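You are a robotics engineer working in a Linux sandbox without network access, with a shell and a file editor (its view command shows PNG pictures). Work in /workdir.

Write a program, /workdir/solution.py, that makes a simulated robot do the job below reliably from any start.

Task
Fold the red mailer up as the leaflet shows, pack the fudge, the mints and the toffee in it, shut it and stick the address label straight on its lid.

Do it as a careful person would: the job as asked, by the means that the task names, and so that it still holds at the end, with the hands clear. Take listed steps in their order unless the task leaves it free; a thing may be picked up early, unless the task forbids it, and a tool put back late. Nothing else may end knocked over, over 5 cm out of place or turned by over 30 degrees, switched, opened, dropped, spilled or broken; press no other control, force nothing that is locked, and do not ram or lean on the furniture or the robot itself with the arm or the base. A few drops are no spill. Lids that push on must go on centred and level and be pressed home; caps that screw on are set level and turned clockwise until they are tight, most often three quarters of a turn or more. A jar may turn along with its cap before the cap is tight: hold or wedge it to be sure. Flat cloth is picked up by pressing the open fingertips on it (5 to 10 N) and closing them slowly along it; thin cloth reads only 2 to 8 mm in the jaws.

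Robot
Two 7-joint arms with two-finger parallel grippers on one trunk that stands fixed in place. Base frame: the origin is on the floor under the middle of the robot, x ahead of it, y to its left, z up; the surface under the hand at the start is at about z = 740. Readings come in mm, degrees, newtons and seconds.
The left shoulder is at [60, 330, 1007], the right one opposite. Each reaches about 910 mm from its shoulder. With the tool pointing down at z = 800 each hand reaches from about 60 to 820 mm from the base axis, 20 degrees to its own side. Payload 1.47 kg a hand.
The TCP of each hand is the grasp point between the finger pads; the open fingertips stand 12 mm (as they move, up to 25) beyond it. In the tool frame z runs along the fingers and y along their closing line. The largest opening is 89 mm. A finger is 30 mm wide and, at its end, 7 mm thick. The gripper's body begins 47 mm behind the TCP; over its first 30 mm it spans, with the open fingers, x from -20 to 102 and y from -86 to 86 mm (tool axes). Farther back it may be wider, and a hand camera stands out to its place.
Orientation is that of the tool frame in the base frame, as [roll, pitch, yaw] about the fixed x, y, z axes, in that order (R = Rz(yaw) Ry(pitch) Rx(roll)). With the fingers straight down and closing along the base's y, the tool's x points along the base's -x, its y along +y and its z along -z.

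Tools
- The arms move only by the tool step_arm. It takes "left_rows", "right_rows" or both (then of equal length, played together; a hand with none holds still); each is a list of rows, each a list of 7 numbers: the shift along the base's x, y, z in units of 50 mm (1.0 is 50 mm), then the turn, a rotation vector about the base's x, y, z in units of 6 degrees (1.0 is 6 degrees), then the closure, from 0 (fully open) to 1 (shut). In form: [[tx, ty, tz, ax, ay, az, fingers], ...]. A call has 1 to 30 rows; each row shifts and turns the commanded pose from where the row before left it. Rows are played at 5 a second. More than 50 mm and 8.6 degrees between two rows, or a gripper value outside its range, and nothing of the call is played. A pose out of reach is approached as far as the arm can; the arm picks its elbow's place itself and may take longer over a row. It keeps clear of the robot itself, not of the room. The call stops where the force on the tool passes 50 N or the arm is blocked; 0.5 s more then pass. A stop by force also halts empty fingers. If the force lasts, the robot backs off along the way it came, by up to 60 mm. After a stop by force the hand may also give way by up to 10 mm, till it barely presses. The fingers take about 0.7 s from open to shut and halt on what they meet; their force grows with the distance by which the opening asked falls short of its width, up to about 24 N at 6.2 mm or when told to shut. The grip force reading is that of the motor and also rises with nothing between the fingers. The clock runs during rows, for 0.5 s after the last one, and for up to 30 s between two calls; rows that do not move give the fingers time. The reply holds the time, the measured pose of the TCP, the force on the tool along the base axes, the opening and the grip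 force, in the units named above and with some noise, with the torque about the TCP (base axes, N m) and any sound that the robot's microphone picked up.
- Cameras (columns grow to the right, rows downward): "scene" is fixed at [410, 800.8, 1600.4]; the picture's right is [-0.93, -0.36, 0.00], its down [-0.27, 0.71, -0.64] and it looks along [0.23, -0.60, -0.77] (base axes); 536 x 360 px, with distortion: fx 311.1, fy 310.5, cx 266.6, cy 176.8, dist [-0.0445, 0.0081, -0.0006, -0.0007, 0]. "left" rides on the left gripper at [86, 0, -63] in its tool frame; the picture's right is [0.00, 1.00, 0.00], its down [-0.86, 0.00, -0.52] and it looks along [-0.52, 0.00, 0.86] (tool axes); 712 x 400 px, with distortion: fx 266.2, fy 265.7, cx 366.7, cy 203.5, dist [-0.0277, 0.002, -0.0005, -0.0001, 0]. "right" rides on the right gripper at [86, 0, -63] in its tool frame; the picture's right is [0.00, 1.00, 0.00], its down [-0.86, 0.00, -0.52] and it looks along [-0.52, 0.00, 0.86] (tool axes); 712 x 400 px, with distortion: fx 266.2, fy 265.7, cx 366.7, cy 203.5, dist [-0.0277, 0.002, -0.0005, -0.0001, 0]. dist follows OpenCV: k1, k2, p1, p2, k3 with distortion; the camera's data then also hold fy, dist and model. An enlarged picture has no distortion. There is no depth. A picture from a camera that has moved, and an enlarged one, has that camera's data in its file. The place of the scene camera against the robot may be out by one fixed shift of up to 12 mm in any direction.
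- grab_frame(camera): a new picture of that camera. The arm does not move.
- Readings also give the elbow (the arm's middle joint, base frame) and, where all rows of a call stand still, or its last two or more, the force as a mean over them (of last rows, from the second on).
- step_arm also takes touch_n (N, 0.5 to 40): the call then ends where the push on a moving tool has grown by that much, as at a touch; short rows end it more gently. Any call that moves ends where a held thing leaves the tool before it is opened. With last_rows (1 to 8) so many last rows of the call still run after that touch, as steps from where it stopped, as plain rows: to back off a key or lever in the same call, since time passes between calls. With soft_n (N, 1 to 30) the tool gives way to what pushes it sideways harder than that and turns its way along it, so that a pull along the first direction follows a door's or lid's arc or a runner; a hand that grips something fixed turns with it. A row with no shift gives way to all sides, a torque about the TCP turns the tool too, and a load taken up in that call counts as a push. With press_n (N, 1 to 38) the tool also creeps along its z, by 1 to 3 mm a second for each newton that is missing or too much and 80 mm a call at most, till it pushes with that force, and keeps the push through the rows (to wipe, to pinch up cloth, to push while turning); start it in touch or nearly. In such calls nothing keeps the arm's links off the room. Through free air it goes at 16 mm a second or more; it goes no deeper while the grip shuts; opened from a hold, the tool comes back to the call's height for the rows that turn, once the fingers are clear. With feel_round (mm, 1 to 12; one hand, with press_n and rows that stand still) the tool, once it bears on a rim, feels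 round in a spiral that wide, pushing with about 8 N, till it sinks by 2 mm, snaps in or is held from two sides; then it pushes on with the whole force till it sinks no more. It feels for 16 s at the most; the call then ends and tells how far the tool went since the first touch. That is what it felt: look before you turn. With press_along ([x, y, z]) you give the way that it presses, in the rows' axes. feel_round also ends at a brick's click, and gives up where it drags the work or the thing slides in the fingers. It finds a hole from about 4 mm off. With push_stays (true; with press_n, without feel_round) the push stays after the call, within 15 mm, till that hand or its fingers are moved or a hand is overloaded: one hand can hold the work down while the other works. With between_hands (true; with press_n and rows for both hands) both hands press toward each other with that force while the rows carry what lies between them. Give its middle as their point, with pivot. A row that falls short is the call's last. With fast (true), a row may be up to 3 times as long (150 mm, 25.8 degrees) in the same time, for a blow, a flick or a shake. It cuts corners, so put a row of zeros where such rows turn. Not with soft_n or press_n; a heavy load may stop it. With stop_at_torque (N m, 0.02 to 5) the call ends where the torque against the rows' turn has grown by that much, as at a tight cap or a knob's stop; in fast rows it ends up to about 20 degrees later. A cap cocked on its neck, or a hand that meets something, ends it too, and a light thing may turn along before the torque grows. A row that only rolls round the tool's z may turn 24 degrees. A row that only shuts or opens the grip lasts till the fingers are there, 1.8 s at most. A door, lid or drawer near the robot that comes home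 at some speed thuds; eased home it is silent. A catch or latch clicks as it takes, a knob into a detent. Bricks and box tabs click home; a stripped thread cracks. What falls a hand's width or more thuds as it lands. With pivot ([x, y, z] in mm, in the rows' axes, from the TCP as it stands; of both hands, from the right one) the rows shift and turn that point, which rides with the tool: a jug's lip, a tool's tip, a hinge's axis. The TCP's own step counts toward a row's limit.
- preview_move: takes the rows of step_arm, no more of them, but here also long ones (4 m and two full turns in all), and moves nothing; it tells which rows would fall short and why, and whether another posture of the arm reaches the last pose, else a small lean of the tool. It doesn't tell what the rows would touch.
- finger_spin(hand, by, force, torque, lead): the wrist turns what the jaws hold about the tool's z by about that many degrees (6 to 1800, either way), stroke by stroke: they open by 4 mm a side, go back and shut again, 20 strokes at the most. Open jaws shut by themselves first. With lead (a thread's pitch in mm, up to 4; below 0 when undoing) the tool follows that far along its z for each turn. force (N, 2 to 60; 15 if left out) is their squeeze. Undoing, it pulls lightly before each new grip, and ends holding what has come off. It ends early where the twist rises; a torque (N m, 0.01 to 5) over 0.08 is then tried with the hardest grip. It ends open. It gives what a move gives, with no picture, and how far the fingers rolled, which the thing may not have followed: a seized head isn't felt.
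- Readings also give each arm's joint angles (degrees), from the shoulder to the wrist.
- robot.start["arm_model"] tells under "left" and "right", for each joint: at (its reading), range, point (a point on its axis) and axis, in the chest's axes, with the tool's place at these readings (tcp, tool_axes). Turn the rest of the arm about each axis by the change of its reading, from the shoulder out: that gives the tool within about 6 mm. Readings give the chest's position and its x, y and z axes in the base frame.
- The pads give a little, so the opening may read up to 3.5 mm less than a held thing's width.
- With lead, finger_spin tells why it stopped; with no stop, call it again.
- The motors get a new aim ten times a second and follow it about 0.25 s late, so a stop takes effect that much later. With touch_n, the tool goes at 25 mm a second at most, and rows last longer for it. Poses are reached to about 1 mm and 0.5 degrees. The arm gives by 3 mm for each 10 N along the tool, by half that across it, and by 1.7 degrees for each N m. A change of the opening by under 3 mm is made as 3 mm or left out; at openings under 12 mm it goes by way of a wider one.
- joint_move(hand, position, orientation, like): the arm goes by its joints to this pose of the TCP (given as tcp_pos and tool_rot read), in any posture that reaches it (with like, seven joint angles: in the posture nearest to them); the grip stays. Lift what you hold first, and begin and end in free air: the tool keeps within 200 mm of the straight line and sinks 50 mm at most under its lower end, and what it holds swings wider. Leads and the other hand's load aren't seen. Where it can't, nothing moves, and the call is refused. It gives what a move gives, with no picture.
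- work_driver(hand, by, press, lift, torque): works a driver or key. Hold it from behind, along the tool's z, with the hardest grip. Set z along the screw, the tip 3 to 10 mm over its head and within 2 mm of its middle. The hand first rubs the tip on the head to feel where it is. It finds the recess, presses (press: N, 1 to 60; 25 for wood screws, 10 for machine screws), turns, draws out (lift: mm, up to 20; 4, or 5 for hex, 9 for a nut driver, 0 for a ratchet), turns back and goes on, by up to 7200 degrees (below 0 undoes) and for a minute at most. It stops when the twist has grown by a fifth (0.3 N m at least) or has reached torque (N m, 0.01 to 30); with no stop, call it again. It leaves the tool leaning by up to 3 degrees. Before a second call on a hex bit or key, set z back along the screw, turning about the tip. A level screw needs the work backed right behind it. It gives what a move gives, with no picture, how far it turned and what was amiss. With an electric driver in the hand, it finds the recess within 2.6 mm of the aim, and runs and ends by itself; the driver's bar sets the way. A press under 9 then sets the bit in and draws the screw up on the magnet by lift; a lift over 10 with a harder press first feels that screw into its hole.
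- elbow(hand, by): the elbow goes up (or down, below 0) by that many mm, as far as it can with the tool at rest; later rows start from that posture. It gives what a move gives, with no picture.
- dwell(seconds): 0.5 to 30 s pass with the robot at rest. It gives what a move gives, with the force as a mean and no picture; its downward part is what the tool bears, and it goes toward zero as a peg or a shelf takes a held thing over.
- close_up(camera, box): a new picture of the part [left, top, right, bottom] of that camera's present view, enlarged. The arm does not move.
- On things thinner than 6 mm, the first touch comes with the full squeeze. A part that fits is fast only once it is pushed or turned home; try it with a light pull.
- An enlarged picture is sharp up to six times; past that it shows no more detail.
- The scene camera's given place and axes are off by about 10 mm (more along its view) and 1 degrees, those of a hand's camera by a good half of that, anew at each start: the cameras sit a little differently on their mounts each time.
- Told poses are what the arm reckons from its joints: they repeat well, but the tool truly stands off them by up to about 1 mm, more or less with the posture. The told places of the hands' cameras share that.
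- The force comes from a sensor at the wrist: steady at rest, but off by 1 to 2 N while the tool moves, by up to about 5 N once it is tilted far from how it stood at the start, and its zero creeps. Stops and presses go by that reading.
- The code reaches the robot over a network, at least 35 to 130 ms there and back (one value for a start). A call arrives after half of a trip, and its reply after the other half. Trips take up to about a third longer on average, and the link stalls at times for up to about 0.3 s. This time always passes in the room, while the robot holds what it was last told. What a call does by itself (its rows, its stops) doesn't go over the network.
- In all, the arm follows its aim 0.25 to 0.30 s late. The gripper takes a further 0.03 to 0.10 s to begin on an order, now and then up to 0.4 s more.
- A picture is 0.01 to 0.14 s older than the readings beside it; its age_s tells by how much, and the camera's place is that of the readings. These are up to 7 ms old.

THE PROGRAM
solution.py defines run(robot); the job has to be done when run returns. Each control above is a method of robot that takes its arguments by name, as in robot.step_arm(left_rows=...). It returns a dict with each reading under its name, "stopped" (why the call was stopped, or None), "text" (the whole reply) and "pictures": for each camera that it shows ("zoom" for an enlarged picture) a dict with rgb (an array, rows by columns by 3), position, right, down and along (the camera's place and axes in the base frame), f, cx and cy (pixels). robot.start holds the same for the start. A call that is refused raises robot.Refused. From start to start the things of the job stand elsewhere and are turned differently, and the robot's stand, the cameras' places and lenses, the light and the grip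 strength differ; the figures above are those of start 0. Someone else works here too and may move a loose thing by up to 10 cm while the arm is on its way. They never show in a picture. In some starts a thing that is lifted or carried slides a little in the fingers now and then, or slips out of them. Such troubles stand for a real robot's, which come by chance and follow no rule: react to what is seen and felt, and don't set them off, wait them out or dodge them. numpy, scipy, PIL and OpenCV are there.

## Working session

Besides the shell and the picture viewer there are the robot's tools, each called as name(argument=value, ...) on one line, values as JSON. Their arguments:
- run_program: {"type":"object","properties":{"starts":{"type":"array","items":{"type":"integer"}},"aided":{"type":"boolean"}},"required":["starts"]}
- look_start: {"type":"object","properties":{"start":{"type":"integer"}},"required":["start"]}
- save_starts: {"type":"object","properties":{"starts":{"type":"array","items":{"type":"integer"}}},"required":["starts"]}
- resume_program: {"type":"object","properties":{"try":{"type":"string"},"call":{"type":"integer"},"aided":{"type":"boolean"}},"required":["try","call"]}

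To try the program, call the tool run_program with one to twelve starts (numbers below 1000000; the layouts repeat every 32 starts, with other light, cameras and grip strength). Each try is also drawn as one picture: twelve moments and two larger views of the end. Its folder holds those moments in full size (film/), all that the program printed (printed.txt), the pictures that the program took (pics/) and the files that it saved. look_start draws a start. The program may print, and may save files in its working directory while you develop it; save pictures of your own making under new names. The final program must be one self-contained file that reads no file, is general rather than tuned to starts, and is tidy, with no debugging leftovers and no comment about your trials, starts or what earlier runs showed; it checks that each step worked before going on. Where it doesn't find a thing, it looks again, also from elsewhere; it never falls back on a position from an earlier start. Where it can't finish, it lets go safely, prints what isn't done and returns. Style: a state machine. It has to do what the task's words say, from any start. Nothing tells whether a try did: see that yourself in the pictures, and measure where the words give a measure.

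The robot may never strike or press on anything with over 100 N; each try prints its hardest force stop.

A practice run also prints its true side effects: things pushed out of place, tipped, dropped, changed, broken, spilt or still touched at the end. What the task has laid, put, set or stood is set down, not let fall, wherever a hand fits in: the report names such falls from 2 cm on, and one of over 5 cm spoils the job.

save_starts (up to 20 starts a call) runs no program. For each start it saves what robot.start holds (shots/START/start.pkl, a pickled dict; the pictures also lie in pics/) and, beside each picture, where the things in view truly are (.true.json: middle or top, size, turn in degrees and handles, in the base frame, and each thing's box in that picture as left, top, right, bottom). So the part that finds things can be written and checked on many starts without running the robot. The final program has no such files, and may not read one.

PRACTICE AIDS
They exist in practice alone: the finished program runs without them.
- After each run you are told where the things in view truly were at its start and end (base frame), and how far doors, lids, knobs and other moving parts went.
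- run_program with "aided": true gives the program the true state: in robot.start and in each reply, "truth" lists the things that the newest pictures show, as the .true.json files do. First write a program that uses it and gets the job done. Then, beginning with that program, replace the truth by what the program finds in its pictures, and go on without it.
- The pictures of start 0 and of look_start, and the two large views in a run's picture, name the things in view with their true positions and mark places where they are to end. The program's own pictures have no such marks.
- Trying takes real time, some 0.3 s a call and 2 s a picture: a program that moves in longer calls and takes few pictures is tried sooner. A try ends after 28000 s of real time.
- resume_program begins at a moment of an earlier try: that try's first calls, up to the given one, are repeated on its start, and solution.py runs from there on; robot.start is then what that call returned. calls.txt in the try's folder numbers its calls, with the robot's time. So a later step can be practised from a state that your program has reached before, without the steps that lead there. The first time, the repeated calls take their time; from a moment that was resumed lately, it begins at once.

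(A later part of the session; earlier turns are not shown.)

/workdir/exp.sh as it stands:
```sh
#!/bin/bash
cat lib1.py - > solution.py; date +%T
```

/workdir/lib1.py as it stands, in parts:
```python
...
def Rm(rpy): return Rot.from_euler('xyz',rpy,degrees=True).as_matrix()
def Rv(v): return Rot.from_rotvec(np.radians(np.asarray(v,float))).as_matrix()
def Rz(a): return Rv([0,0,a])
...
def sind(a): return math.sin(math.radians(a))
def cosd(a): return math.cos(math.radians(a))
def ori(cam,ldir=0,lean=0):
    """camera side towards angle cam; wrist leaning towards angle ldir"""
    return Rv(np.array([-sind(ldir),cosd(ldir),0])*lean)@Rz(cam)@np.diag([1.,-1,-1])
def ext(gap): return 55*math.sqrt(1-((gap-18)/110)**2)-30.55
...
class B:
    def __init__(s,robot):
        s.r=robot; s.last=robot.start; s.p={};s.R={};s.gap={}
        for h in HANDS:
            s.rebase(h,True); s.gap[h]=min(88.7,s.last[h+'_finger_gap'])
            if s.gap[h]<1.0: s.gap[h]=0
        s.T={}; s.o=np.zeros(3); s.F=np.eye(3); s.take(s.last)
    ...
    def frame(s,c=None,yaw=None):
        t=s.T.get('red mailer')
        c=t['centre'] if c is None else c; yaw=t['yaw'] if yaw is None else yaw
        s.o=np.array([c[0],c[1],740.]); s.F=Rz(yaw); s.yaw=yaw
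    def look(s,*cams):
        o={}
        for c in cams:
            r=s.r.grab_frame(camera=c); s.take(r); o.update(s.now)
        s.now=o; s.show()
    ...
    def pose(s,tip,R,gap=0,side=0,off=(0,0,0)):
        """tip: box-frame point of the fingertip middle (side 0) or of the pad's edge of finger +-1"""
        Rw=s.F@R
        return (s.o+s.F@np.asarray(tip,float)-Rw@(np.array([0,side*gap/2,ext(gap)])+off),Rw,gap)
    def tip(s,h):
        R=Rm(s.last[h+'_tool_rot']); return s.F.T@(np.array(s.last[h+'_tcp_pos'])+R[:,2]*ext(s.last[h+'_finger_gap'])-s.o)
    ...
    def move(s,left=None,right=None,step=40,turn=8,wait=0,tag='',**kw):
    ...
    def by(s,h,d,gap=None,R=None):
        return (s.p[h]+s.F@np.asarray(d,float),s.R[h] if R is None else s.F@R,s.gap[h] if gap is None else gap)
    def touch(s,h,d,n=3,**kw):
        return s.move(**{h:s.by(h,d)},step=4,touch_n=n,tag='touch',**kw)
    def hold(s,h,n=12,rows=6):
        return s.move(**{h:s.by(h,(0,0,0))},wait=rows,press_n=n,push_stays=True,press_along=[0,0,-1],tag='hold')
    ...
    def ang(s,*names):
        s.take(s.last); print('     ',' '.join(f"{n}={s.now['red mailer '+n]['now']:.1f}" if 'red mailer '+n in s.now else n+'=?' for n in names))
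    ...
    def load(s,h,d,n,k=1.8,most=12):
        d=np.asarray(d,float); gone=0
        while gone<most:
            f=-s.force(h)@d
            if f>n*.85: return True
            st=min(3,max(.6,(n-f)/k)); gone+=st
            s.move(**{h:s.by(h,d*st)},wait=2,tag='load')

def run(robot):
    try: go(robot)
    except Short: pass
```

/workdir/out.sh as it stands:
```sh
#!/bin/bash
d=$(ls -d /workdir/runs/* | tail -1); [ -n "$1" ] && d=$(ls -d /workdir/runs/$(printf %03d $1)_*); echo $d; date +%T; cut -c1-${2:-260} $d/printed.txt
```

View /workdir/pics/m.png

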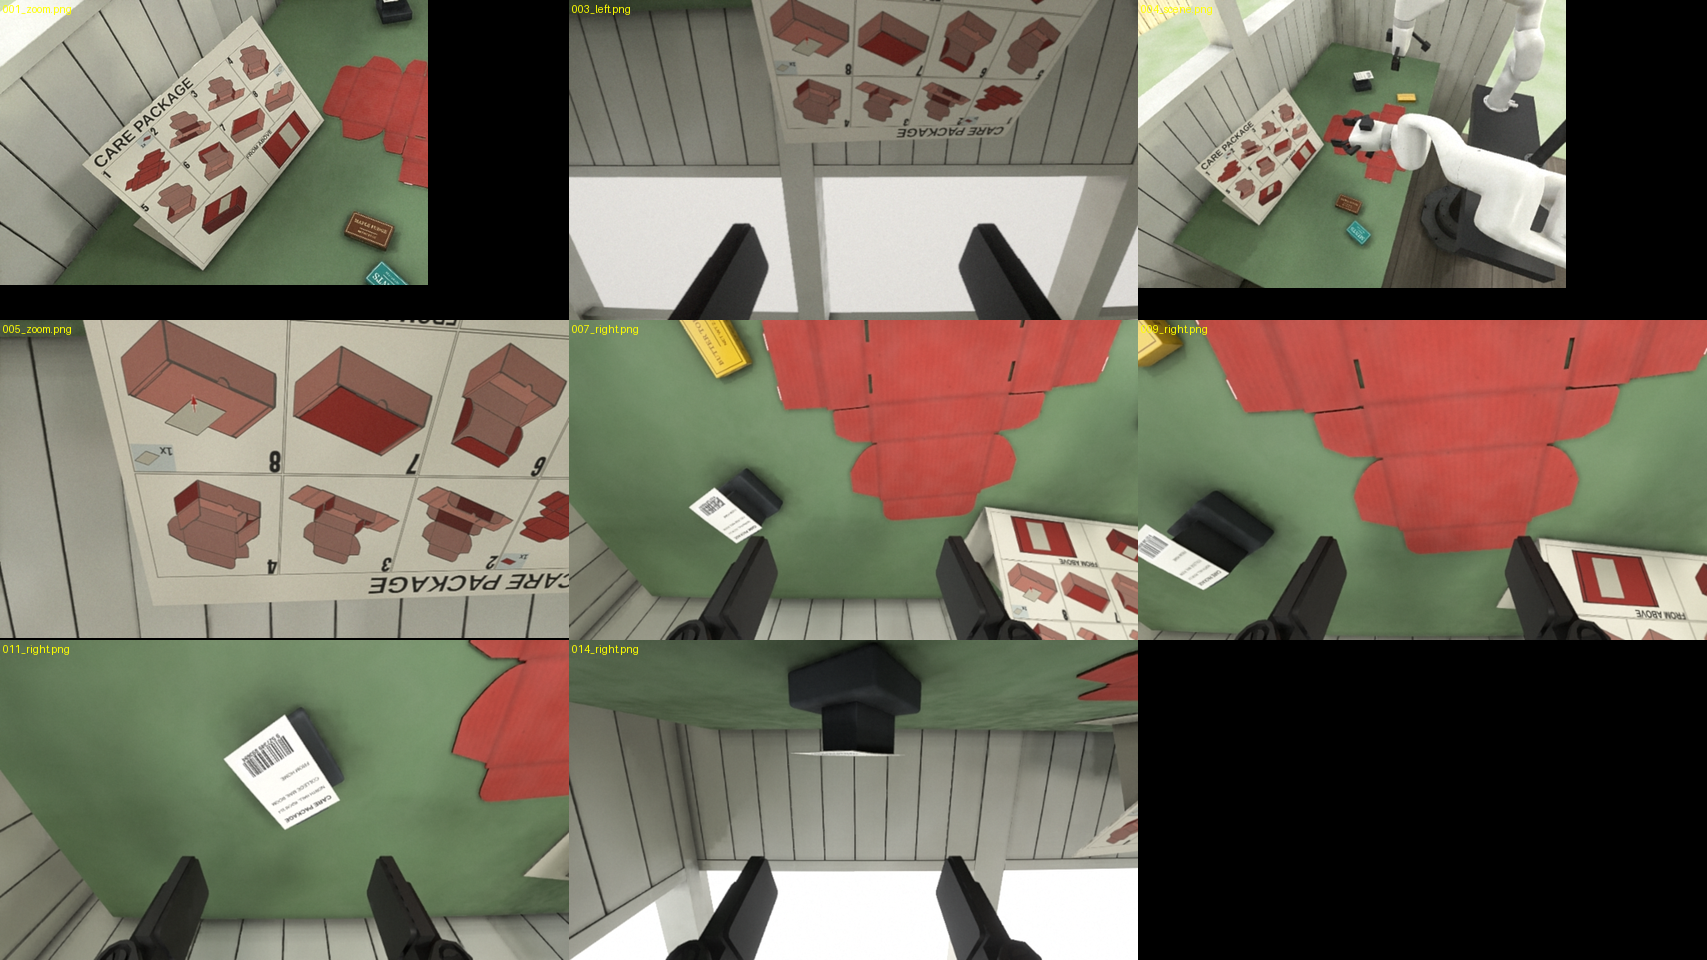

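View /workdir/pics/a.png

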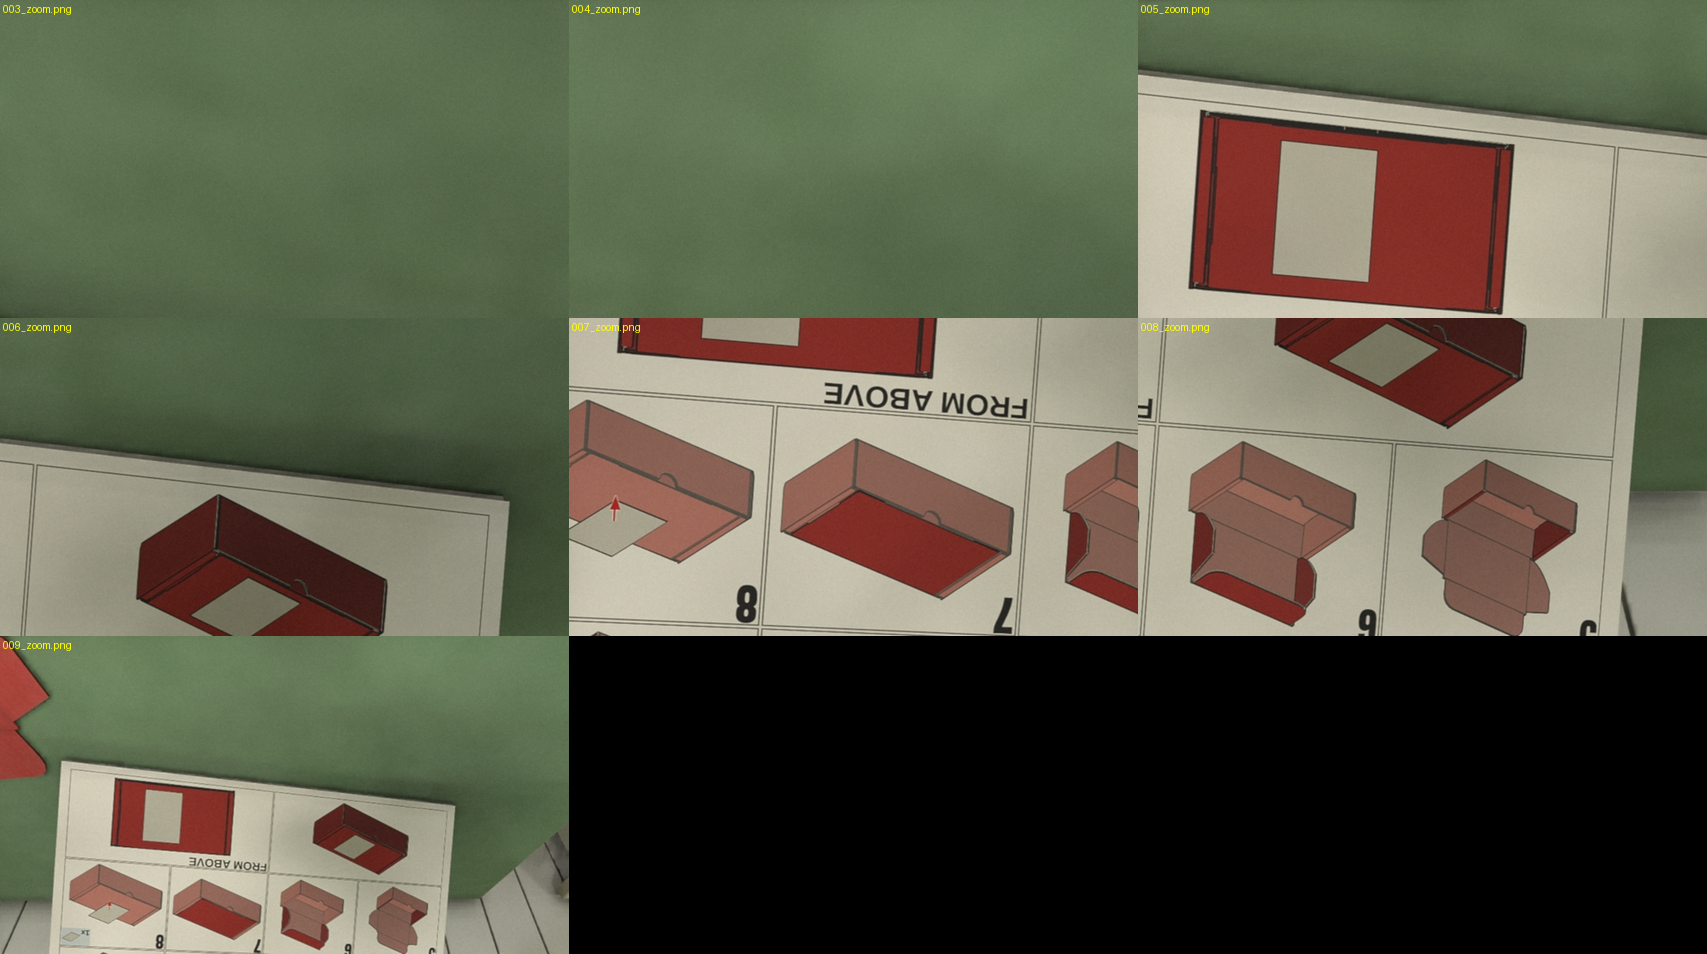

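```bash
cd /workdir; cat tedge.py | head -40; python3 - <<'E'
import json,glob
for s in range(32):
    T={}
    for c in ('scene','left','right'):
        for t in json.load(open(f'shots/{s}/pics/000_{c}.true.json'))['things']: T[t['name']]=t
    print(s,[ (k,t.get('centre',t.get('top')),t.get('size'),t.get('yaw')) for k,t in T.items() if not k.startswith('red') and k not in('fudge','mints','toffee','address label')])
E
ls runs/018_start0; cat runs/018_start0/*.txt | grep -i -n "leaf\|easel\|stand" | head
```

```text
from vis import *
import pickle
ims=[]
for s in range(32):
    d=pickle.load(open(f'shots/{s}/start.pkl','rb'))
    ur=(-750,750);vr=(200,1200)
    o=None
    for c in ('scene','left','right'):
        p=d['pictures'][c]
        im=ortho(p,(0,0),-90,ur,vr,740,s=.3)
        if o is None: o=im
        else:
            # only pixels inside the view
            U,V=np.meshgrid(np.arange(ur[0],ur[1],1/.3),np.arange(vr[1],vr[0],-1/.3))
            q,z=project(p,np.stack([V,-U,np.full_like(U,740)],-1))
            ok=(z>50)&(q[...,0]>40)&(q[...,0]<670)&(q[...,1]>0)&(q[...,1]<270)&(np.hypot(U+p['position'][1],V-p['position'][0])<600)
            o[ok]=im[ok]
    for x in range(300,1200,100): cv2.line(o,(0,int((1200-x)*.3)),(8,int((1200-x)*.3)),(255,255,0)); cv2.putText(o,str(x),(9,int((1200-x)*.3)+3),0,.3,(255,255,0))
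    cv2.line(o,(225,290),(225,300),(255,255,0))
    cv2.putText(o,str(s),(400,20),0,.6,(255,255,255),2)
    ims.append(o)
for k in range(2):
    Image.fromarray(np.vstack([np.hstack(ims[k*16+i*4:k*16+i*4+4]) for i in range(4)])).save(f'pics/top{k}.png')
0 []
1 []
2 [('label stand', [555.0, -381.0, 775.0], [90.0, 90.0, 70.0], -67.0)]
3 []
4 []
5 [('label stand', [699.0, -277.0, 775.0], [90.0, 90.0, 70.0], -83.0)]
6 [('mailer leaflet', [793.0, 352.0, 873.0], [420.0, 193.0, 265.0], -96.0)]
7 [('label stand', [593.0, -371.0, 775.0], [90.0, 90.0, 70.0], -121.0)]
8 []
9 []
10 []
11 [('label stand', [559.0, -370.0, 775.0], [90.0, 90.0, 70.0], -75.0)]
12 []
13 [('label stand', [558.0, -345.0, 775.0], [90.0, 90.0, 70.0], -54.0)]
14 []
15 []
16 [('label stand', [431.0, -436.0, 775.0], [90.0, 90.0, 70.0], -85.0)]
17 []
18 []
19 []
20 []
21 []
22 [('label stand', [521.0, -435.0, 775.0], [90.0, 90.0, 70.0], -88.0)]
23 [('label stand', [647.0, -327.0, 775.0], [90.0, 90.0, 70.0], -109.0)]
24 []
25 [('label stand', [732.0, -300.0, 775.0], [90.0, 90.0, 70.0], -124.0)]
26 []
27 []
28 []
29 []
30 []
31 []
calls.txt
film
film.png
pics
printed.txt
solution.py
```

View /workdir/pics/top1.png

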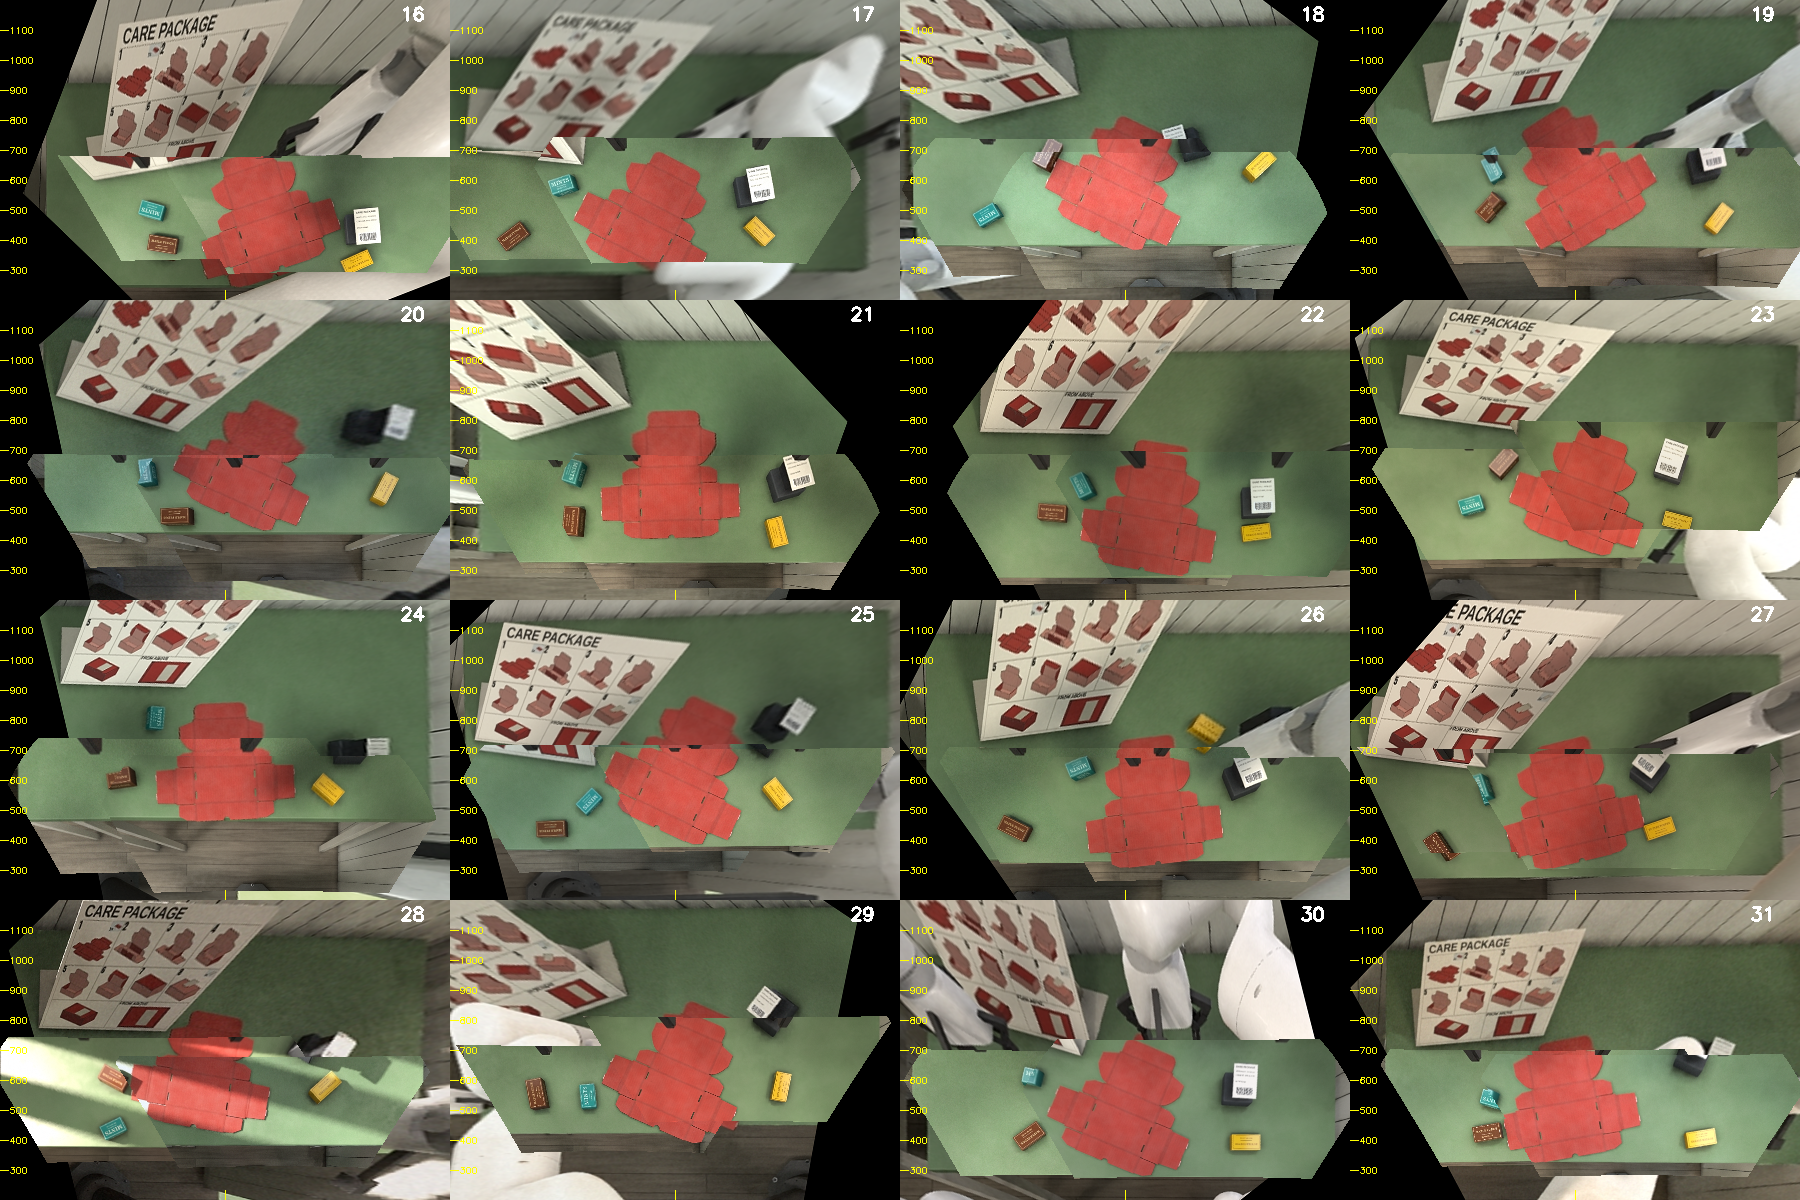

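```bash
cd /workdir; cat >> lib1.py <<'E'
def side_of(R,d): return 1 if (R@[0,1,0])@np.asarray(d,float)>0 else -1
def arc(r,th,u,sg=-1,off=0):
    """point at radius r on the front (sg=-1) or back (sg=1) wall folded by th; off: towards its outer face"""
    return (u,sg*(59+r*cosd(th)+off*sind(th)),1.4+r*sind(th)-off*cosd(th))
E
./exp.sh <<'E'
def go(robot):
    b=B(robot); b.frame()
    Rh=ori(150,60,30); U=-30; G=45
    Rl=lambda lam: ori(0,-90,lam)
    sd=side_of(Rl(4),(0,-1,0))
    b.move(left=b.pose((U,-124,120),Rl(4),G,sd),right=b.pose((U+60,40,150),Rh,0))
    b.look('left'); b.frame()
    b.move(left=b.pose((U,-124,10),Rl(4),G,sd),right=[b.pose((U,5,60),Rh,0),b.pose((U,5,14),Rh,0)])
    b.hold(R_,22,8)
    b.touch(L,(0,0,-20))
    z0=b.tip(L)[2]
    b.move(left=b.by(L,(0,5,0.2)),wait=1); b.load(L,(0,1,0),7,most=12)
    p0=b.F.T@(b.p[L]+b.R[L]@[0,sd*G/2,ext(G)]-b.o); print('p0',p0)
    r=-p0[1]-59
    for th in (3,6,9,12,16,20,26,32,40,48):
        lam=4+th*.8
        b.move(left=b.pose((U,-59-r*cosd(th),p0[2]+r*sind(th)),Rl(lam),G,sd),wait=1,step=3,tag=f'th{th}'); b.ang('front wall')
    b.move(left=b.pose(arc(36,48,U,off=1.4),Rl(42),G,sd),step=6); b.ang('front wall')
    b.look('left')
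    b.move(left=b.pose(arc(36,48,U),Rl(42),0),step=4,wait=3); b.ang('front wall')
    b.move(right=[b.by(R_,(0,0,20)),b.pose((200,60,180),ori(150),0)])
    b.move(left=[b.pose(arc(36,t,U),Rl(90-t),0) for t in (55,62,69,76,83,90)],wait=2); b.ang('front wall')
    b.look('left')
    b.o=np.array([470.,30,740]); b.F=Rz(-90)
    b.move(left=b.pose(arc(36,90,U),Rl(0),0),step=10,turn=3,wait=2)
    b.look('left')
    b.move(left=[b.pose(arc(36,t,U),Rl(90-t),0) for t in (97,104,111,118,125)][:0]+[b.pose(arc(36,t,U),Rl(90-t),0) for t in (83,76,69,62,55,48)],wait=2)
    b.look('left','scene')
E
```

```text
17:57:37
```

run_program(starts=[0], aided=true)

```text
start 0: the program ran to its end; ended at 4 s after 1 calls; force stops 0; side effects: none; picture: runs/019_start0/film.png
truly, at the start (base frame, mm): red mailer middle [525.0, 89.0, 741.0], turned -85.0 degrees; fudge middle [573.0, 452.0, 749.0], turned 178.0 degrees; red mailer inside top [529.0, 90.0, 743.0], turned -85.0 degrees; mints middle [502.0, 538.0, 749.0], turned -22.0 degrees; toffee middle [504.0, -200.0, 749.0], turned -159.0 degrees; address label middle [749.0, -229.0, 810.0], turned -56.0 degrees; red mailer right wall top middle [540.0, -75.0, 741.0], turned to 0.0 degrees (shut 90.0, open 0.0); red mailer right outer wall middle [537.0, -43.0, 741.0], turned to -0.0 degrees (shut 90.0, open 0.0); red mailer right inner wall middle [543.0, -107.0, 741.0], turned to 0.0 degrees (shut 90.0, open 0.0); red mailer right back ear middle [623.0, -28.0, 741.0], turned to 0.0 degrees (shut 90.0, open 0.0); red mailer right front ear middle [450.0, -44.0, 741.0], turned to -0.0 degrees (shut 90.0, open 0.0); red mailer left front ear middle [426.0, 206.0, 741.0], turned to -0.0 degrees (shut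 90.0, open 0.0); red mailer right lid wing middle [710.0, -7.0, 741.0], turned to 0.0 degrees (shut 90.0, open 0.0); red mailer back wall middle [612.0, 97.0, 741.0], turned to -0.0 degrees (shut 90.0, open 0.0); red mailer front wall middle [437.0, 81.0, 741.0], turned to 0.0 degrees (shut 90.0, open 0.0); red mailer left inner wall middle [506.0, 285.0, 741.0], turned to 0.0 degrees (shut 90.0, open 0.0)
truly, at the end (base frame, mm): red mailer middle [525.0, 89.0, 741.0], turned -85.0 degrees; fudge middle [573.0, 452.0, 749.0], turned 178.0 degrees; red mailer inside top [529.0, 90.0, 743.0], turned -85.0 degrees; mints middle [502.0, 538.0, 749.0], turned -22.0 degrees; toffee middle [504.0, -200.0, 749.0], turned -159.0 degrees; address label middle [749.0, -229.0, 810.0], turned -56.0 degrees; red mailer front wall middle [437.0, 81.0, 741.0], turned to 0.0 degrees (shut 90.0, open 0.0); red mailer left front ear middle [426.0, 206.0, 741.0], turned to -0.0 degrees (shut 90.0, open 0.0); red mailer back wall middle [612.0, 97.0, 741.0], turned to -0.0 degrees (shut 90.0, open 0.0); red mailer right back ear middle [623.0, -28.0, 741.0], turned to 0.0 degrees (shut 90.0, open 0.0); red mailer left outer wall middle [512.0, 221.0, 741.0], turned to -0.0 degrees (shut 90.0, open 0.0); red mailer right outer wall middle [537.0, -43.0, 741.0], turned to -0.0 degrees (shut 90.0, open 0.0); red mailer right front ear middle [450.0, -44.0, 741.0], turned to -0.0 degrees (shut 90.0, open 0.0); red mailer right wall top middle [540.0, -75.0, 741.0], turned to 0.0 degrees (shut 90.0, open 0.0); red mailer left wall top middle [509.0, 253.0, 741.0], turned to 0.0 degrees (shut 90.0, open 0.0); red mailer lid middle [698.0, 106.0, 741.0], turned to -0.0 degrees (shut 90.0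, open 0.0)
truly, parts that move: red mailer right wall top turns from 90 (shut) to 0 (open) degrees: 0 at the start, 0 to 0 on the way, 0 at the end; red mailer right outer wall turns from 90 (shut) to 0 (open) degrees: -0 at the start, -0 to -0 on the way, -0 at the end; red mailer right inner wall turns from 90 (shut) to 0 (open) degrees: 0 at the start, 0 to 0 on the way, 0 at the end; red mailer right back ear turns from 90 (shut) to 0 (open) degrees: 0 at the start, 0 to 0 on the way, 0 at the end; red mailer right front ear turns from 90 (shut) to 0 (open) degrees: -0 at the start, -0 to -0 on the way, -0 at the end; red mailer left front ear turns from 90 (shut) to 0 (open) degrees: -0 at the start, -0 to -0 on the way, -0 at the end; red mailer right lid wing turns from 90 (shut) to 0 (open) degrees: 0 at the start, 0 to 0 on the way, 0 at the end; red mailer back wall turns from 90 (shut) to 0 (open) degrees: -0 at the start, -0 to -0 on the way, -0 at the end
  NOTE ['right hand out of reach, approached as far as the arm can: row 15 (row 15: the arm is stretched; short by 12.0 mm and 7.0 degrees)']
   3.6 SHORT      l [ -30.6 -102.   121.8] F[-0.2 -0.1  0.2] g45.6 | r [ 38.2  38.3 158.2] F[-0.1 -0.2 -0.1] g0.0
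```

```bash
cd /workdir; python3 - <<'E'
import pickle,numpy as np
np.set_printoptions(suppress=True,precision=3,linewidth=200)
d=pickle.load(open('shots/0/start.pkl','rb'))
m=d['arm_model']['right']
print(type(m), m.keys() if isinstance(m,dict) else len(m))
for k,v in m.items():
    if isinstance(v,list) and isinstance(v[0],dict):
        for j in v: print(j)
    else: print(k,v)
print([j['range'] for j in d['arm_model']['left']['joints']])
E
```

```text
<class 'dict'> dict_keys(['at', 'range', 'point', 'axis', 'slides', 'tcp', 'tool_axes'])
at [6.21, 18.57, 28.12, 82.44, -8.73, 81.15, -145.53]
range [[-175.0, 175.0], [-116.0, 118.0], [-175.0, 175.0], [-3.0, 181.0], [-175.0, 175.0], [-95.0, 178.0], [-175.0, 175.0]]
point [[60.0, -330.0, 0.0], [60.0, -330.0, 0.0], [152.8, -319.9, 277.7], [193.7, -290.6, 263.0], [489.2, -102.3, 286.0], [489.2, -102.3, 286.0], [551.9, -59.3, 189.0]]
axis [[0.0, 0.0, 1.0], [-0.1082, 0.9941, 0.0], [0.3166, 0.0345, 0.9479], [-0.5396, 0.8285, 0.1501], [0.815, 0.5587, -0.1538], [-0.5654, 0.8248, 0.0002], [-0.0001, 0.0001, -1.0]]
slides [False, False, False, False, False, False, False]
tcp [551.9, -59.3, 39.2]
tool_axes [[-1.0, 0.0008, 0.0001], [0.0008, 1.0, 0.0001], [-0.0001, 0.0001, -1.0]]Traceback (most recent call last):
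  File "<stdin>", line 10, in <module>
KeyError: 'joints'
```

```bash
cd /workdir; cat >> lib1.py <<'E'
def slack(h,p,R):
    z=R[:,2]; d=p-246.8*z-np.array([60,330 if h=='left' else -330,1007]); a=d@z
    return 648.8-math.hypot(a,np.linalg.norm(d-a*z)-76)
E
cat > dry.py <<'E'
"""dry run of solution.py on a kinematic stand-in: reports reach slack; usage dry.py [start | state.pkl]"""
import sys,pickle,json,numpy as np,importlib.util,io,contextlib
from scipy.spatial.transform import Rotation as Rot
spec=importlib.util.spec_from_file_location('s','solution.py'); S=importlib.util.module_from_spec(spec); spec.loader.exec_module(S)
class Fake:
    class Refused(Exception): pass
    def __init__(s,a):
        if a.isdigit():
            s.start=pickle.load(open(f'shots/{a}/start.pkl','rb')); T={}
            for c in ('scene','left','right'):
                for t in json.load(open(f'shots/{a}/pics/000_{c}.true.json'))['things']: T[t['name']]=t
            s.start['truth']=list(T.values())
        else: s.start=pickle.load(open(a,'rb'))
        s.st=dict(s.start); s.n=0; s.st['stopped']=None; s.st['text']=''; s.worst={}
    def step_arm(s,**k):
        s.n+=1; n=0
        for h in ('left','right'):
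            rows=k.get(h+'_rows')
            if rows is None: continue
            n=len(rows); p=np.array(s.st[h+'_tcp_pos'],float); R=S.Rm(s.st[h+'_tool_rot']); w=1e9
            for r in rows:
                assert np.linalg.norm(r[:3])<=1.001 and np.linalg.norm(r[3:6])*6<=8.61,r
                p=p+50*np.array(r[:3]); R=S.Rv(6*np.array(r[3:6]))@R; w=min(w,S.slack(h,p,R))
            if w<25: print(f'call {s.n} {h} slack {w:.0f} at {p.round()}',file=sys.stderr)
            s.st[h+'_tcp_pos']=list(p); s.st[h+'_tool_rot']=list(Rot.from_matrix(R).as_euler('xyz',degrees=True)); s.st[h+'_finger_gap']=round(88.7*(1-rows[-1][6]),1)
            s.st[h+'_force']=[0,0,0]; s.st.pop(h+'_mean force',None)
        s.st['clock']+=n*.2+.6
        return dict(s.st)
    def grab_frame(s,**k): s.n+=1; return dict(s.st)
    close_up=dwell=grab_frame
f=Fake(sys.argv[1] if len(sys.argv)>1 else '0')
with contextlib.redirect_stdout(io.StringIO()): S.run(f)
print('dry ok: calls',f.n,'clock',round(f.st['clock']))
E
cat > exp.sh <<'E'
#!/bin/bash
cat > body.py; cat lib1.py body.py > solution.py; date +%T; python3 dry.py ${1:-0} 2>&1 | tail -12
E
python3 - <<'E'
s=open('lib1.py').read()
s=s.replace("""    try: go(robot)
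    except Short: pass""","""    try: go(robot)
    except Short: pass
    if LAST:
        d={k:v for k,v in LAST[0].last.items() if k!='pictures'}; d['truth']=list(LAST[0].T.values())
        if hasattr(robot,'joint_move'): pickle.dump(d,open('state.pkl','wb'))
LAST=[]""").replace("s.r=robot; s.last","LAST[:]=[s]; s.r=robot; s.last")
open('lib1.py','w').write(s)
E
sed -n '/^def go/,$p' solution.py | sed 's/ori(150,60,30)/ori(110,15,30)/; s/(U+60,40,150)/(U+60,20,150)/' > /tmp/b.py; ./exp.sh < /tmp/b.py
```

```text
17:59:01
dry ok: calls 31 clock 41
```

run_program(starts=[0], aided=true)

```text
start 0: the program ran to its end; ended at 44 s after 32 calls; force stops 0; side effects: none; picture: runs/020_start0/film.png
truly, at the start (base frame, mm): red mailer middle [525.0, 89.0, 741.0], turned -85.0 degrees; fudge middle [573.0, 452.0, 749.0], turned 178.0 degrees; red mailer inside top [529.0, 90.0, 743.0], turned -85.0 degrees; mints middle [502.0, 538.0, 749.0], turned -22.0 degrees; toffee middle [504.0, -200.0, 749.0], turned -159.0 degrees; address label middle [749.0, -229.0, 810.0], turned -56.0 degrees; red mailer right wall top middle [540.0, -75.0, 741.0], turned to 0.0 degrees (shut 90.0, open 0.0); red mailer right outer wall middle [537.0, -43.0, 741.0], turned to -0.0 degrees (shut 90.0, open 0.0); red mailer right inner wall middle [543.0, -107.0, 741.0], turned to 0.0 degrees (shut 90.0, open 0.0); red mailer right back ear middle [623.0, -28.0, 741.0], turned to 0.0 degrees (shut 90.0, open 0.0); red mailer right front ear middle [450.0, -44.0, 741.0], turned to -0.0 degrees (shut 90.0, open 0.0); red mailer left front ear middle [426.0, 206.0, 741.0], turned to -0.0 degrees (shut 90.0, open 0.0); red mailer right lid wing middle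 [710.0, -7.0, 741.0], turned to 0.0 degrees (shut 90.0, open 0.0); red mailer back wall middle [612.0, 97.0, 741.0], turned to -0.0 degrees (shut 90.0, open 0.0); red mailer front wall middle [437.0, 81.0, 741.0], turned to 0.0 degrees (shut 90.0, open 0.0); red mailer left inner wall middle [506.0, 285.0, 741.0], turned to 0.0 degrees (shut 90.0, open 0.0)
truly, at the end (base frame, mm): red mailer middle [528.0, 91.0, 741.0], turned -85.0 degrees; fudge middle [573.0, 452.0, 749.0], turned 178.0 degrees; red mailer inside top [532.0, 91.0, 743.0], turned -85.0 degrees; mints middle [502.0, 538.0, 749.0], turned -22.0 degrees; toffee middle [504.0, -200.0, 749.0], turned -159.0 degrees; address label middle [749.0, -229.0, 810.0], turned -56.0 degrees; red mailer front wall middle [441.0, 83.0, 742.0], turned to 0.5 degrees (shut 90.0, open 0.0); red mailer right front ear middle [454.0, -43.0, 742.0], turned to 0.0 degrees (shut 90.0, open 0.0); red mailer left front ear middle [430.0, 208.0, 742.0], turned to 0.0 degrees (shut 90.0, open 0.0); red mailer right inner wall middle [546.0, -105.0, 742.0], turned to 0.0 degrees (shut 90.0, open 0.0); red mailer right outer wall middle [541.0, -41.0, 742.0], turned to 0.0 degrees (shut 90.0, open 0.0); red mailer right wall top middle [544.0, -73.0, 742.0], turned to 0.0 degrees (shut 90.0, open 0.0); red mailer right back ear middle [626.0, -27.0, 742.0], turned to 0.1 degrees (shut 90.0, open 0.0); red mailer left outer wall middle [516.0, 223.0, 742.0], turned to 0.1 degrees (shut 90.0, open 0.0); red mailer left wall top middle [513.0, 255.0, 742.0], turned to -0.0 degrees (shut 90.0, open 0.0); red mailer right lid wing middle [714.0, -6.0, 742.0], turned to -0.0 degrees (shut 90.0, open 0.0)
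truly, parts that move: red mailer right wall top turns from 90 (shut) to 0 (open) degrees: 0 at the start, 0 to 0 on the way, 0 at the end; red mailer right outer wall turns from 90 (shut) to 0 (open) degrees: -0 at the start, -0 to 0.1 on the way, 0 at the end; red mailer right inner wall turns from 90 (shut) to 0 (open) degrees: 0 at the start, 0 to 0 on the way, 0 at the end; red mailer right back ear turns from 90 (shut) to 0 (open) degrees: 0 at the start, 0 to 0.1 on the way, 0.1 at the end; red mailer right front ear turns from 90 (shut) to 0 (open) degrees: -0 at the start, -0 to -0 on the way, 0 at the end; red mailer left front ear turns from 90 (shut) to 0 (open) degrees: -0 at the start, -0 to -0 on the way, 0 at the end; red mailer right lid wing turns from 90 (shut) to 0 (open) degrees: 0 at the start, 0 to 0 on the way, -0 at the end; red mailer back wall turns from 90 (shut) to 0 (open) degrees: -0 at the start, -0 to -0 on the way, 0 at the end
[ 4.1 -4.9 15.8] g0.0
  10.3 touch      l [ -30.6 -102.1    2.8] F[-0.3  0.   0.2] g45.2
  11.3            l [-30.6 -97.4   3.3] F[-0.3 -0.2  0. ] g45.2
  12.5 load       l [-30.6 -94.2   2.9] F[-0.4 -0.2  0.4] g45.6
  13.8 load       l [-30.4 -92.3   3. ] F[-0.5 -2.4  0.5] g45.9
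  15.0 load       l [-31.1 -90.6   2.7] F[-0.6 -4.8  1.1] g46.2
  16.3 load       l [-31.2 -90.3   2.8] F[-0.7 -5.5  1.6] g46.9
  17.5 load       l [-31.  -89.3   2.6] F[-2.  -6.4  2.3] g46.9
p0 [ -30.6 -109.     1.4]
  18.7 th3        l [-31.1 -89.3   4.5] F[-2.1 -4.7 -0.6] g46.2
      front wall=0.9
  20.0 th6        l [-30.6 -89.2   8.2] F[-1.8 -5.6 -0.9] g46.2
      front wall=3.5
  21.2 th9        l [-29.6 -86.1  13.7] F[-0.5 -0.3  0.1] g45.2
      front wall=0.5
  22.4 th12       l [-30.1 -86.4  16.6] F[-0.7 -0.1  0.3] g45.2
      front wall=0.5
  23.7 th16       l [-30.5 -84.9  21.5] F[-0.8 -0.   0.5] g45.2
      front wall=0.5
  24.9 th20       l [-30.4 -85.1  26.1] F[-1.  -0.1  0.6] g45.2
      front wall=0.5
  26.1 th26       l [-30.3 -83.7  32.1] F[-1.2 -0.2  0.7] g45.2
      front wall=0.5
  27.4 th32       l [-30.2 -81.7  39. ] F[-1.2 -0.3  0.9] g45.2
      front wall=0.5
  28.8 th40       l [-30.2 -79.   46.3] F[-1.6 -0.6  1.2] g45.2
      front wall=0.5
  30.1 th48       l [-30.2 -75.5  53.6] F[-1.8 -0.3  1.3] g45.2
      front wall=0.5
  31.5            l [-30.  -67.5  41.8] F[-1.9 -0.3  1.4] g45.2
      front wall=0.5
  TRUTH back_wall=0 front_wall=0 Lback_ear=0 Lfront_ear=0 Louter_wall=0 Lwall_top=-0 lid=-0 Rback_ear=0 Rfront_ear=0 Router_wall=0 red mailer:[529.0, 91.0, 741.0],-85.0,0
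  34.0            l [-30.2 -82.8  27.9] F[-1.8 -0.3  1.4] g0.0
      front wall=0.5
  36.4            r [204.7  57.1 171.2] F[-0.3 -0.1 -0.2] g0.0
  38.7            l [-30.2 -58.5  36.8] F[-0.1 -0.3 -0.1] g0.0
      front wall=0.5
  TRUTH back_wall=0 front_wall=0 Lback_ear=0 Lfront_ear=0 Linner_wall=-0 Louter_wall=0 Lwall_top=-0 Rfront_ear=0 Rinner_wall=0 Router_wall=0 red mailer:[528.0, 91.0, 741.0],-85.0,0
  41.4            l [-30.6 -58.6  36.5] F[ 0.1 -0.   0.2] g0.0
  TRUTH back_wall=0 front_wall=0 Lfront_ear=0 Louter_wall=0 Lwall_top=-0 Rback_ear=0 Rfront_ear=0 Rinner_wall=0 Router_wall=0 Rwall_top=0 red mailer:[528.0, 91.0, 741.0],-85.0,0
  43.7            l [-30.7 -83.4  27.8] F[-2.  -0.1  1.3] g0.0
  TRUTH front_wall=0 Lfront_ear=0 Louter_wall=0 Lwall_top=-0 Rback_ear=0 Rfront_ear=0 Rinner_wall=0 Rlid_wing=-0 Router_wall=0 Rwall_top=0 red mailer:[528.0, 91.0, 741.0],-85.0,0
```

```bash
cd /workdir; ./out.sh 18 | tail -24; ./out.sh 20 | head -8
```

```text
   ==> tiltx8 (0, 30, 0) [ 1.3 26.   0. ] -85.0
  57.1            l [ 28.3  35.3 100. ] F[ 0.1  0.5 -0.5] g0.0 | r [ 31.3 -89.5 100.8] F[-0.  -0.1 -0.1] g68.3
  TRUTH back_wall=0 front_wall=0 Lback_ear=0 Lfront_ear=0 Louter_wall=0 lid=-0 Rback_ear=0 Rfront_ear=0 Router_wall=0 Rwall_top=-0 red mailer:[529.0, 84.0, 742.0],-85.0,0
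  58.5            l [29.1 35.2 12.3] F[ 0.1  0.6 -0.8] g0.0 | r [ 31.1 -89.9  10.7] F[ 0.3 -0.1  0.2] g68.7
  60.9 hold       l [29.3 36.8  7.4] F[-3.6 -5.4 16.3] g0.0
  62.3 touch      r [ 31.4 -89.7   3.3] F[-0.1 -0.2  0.3] g68.7
  63.4            r [ 31.5 -84.9   3.2] F[ 0.1 -0.5  0.7] g68.7
  64.6 load       r [ 31.7 -82.3   3.3] F[ 0.1 -0.2  0.2] g68.3
  65.8 load       r [ 31.2 -80.3   2.9] F[ 0.1 -2.8  0.9] g69.4
  67.1 load       r [ 31.  -79.1   2.9] F[ 0.9 -4.9  1.4] g69.7
  68.3 load       r [ 30.8 -78.6   2.8] F[ 1.5 -6.   2.1] g70.0
  69.6            r [ 31.2 -78.6   4.6] F[ 0.  -4.5 -0.6] g69.4
      front wall=1.7
  70.8            r [ 31.2 -78.4   7.1] F[ 0.3 -4.1 -1.1] g69.4
      front wall=3.2
  72.0            r [ 31.3 -77.9  10.2] F[ 0.6 -4.7 -1. ] g69.7
      front wall=3.9
  73.3            r [ 31.4 -77.8  13.5] F[ 0.7 -4.9 -1.1] g69.7
      front wall=4.4
  74.5            r [ 31.3 -77.4  15.9] F[ 0.4 -5.1 -1. ] g69.7
      front wall=4.7
  75.7            r [ 31.  -76.4  18.9] F[ 0.6 -6.2 -1. ] g69.7
      front wall=5.4
  TRUTH back_wall=4 front_wall=5 Lback_ear=0 Lfront_ear=0 Louter_wall=0 lid=-0 Rback_ear=0 Rfront_ear=0 Router_wall=0 Rwall_top=-0 red mailer:[533.0, 83.0, 745.0],-85.0,4
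/workdir/runs/020_start0
18:00:46
   4.7            l [ -30.6 -101.7  121.9] F[-0.1 -0.2  0.1] g45.2 | r [ 29.2  20.6 149.6] F[ 0.2 -0.1  0.3] g0.0
  TRUTH back_wall=-0 front_wall=0 Lfront_ear=-0 Louter_wall=-0 Lwall_top=0 lid=-0 Rback_ear=0 Rfront_ear=-0 Router_wall=-0 Rwall_top=0 red mailer:[525.0, 89.0, 741.0],-85.0,0
   6.4            l [ -30.8 -102.2   11.5] F[-0.1 -0.2  0.2] g45.2 | r [-31.4   5.7  14.3] F[-0.4  0.1  0.4] g0.0
   8.8 hold       r [-32.1   7.4   4.7] F[ 4.1 -4.9 15.8] g0.0
  10.3 touch      l [ -30.6 -102.1    2.8] F[-0.3  0.   0.2] g45.2
  11.3            l [-30.6 -97.4   3.3] F[-0.3 -0.2  0. ] g45.2
```

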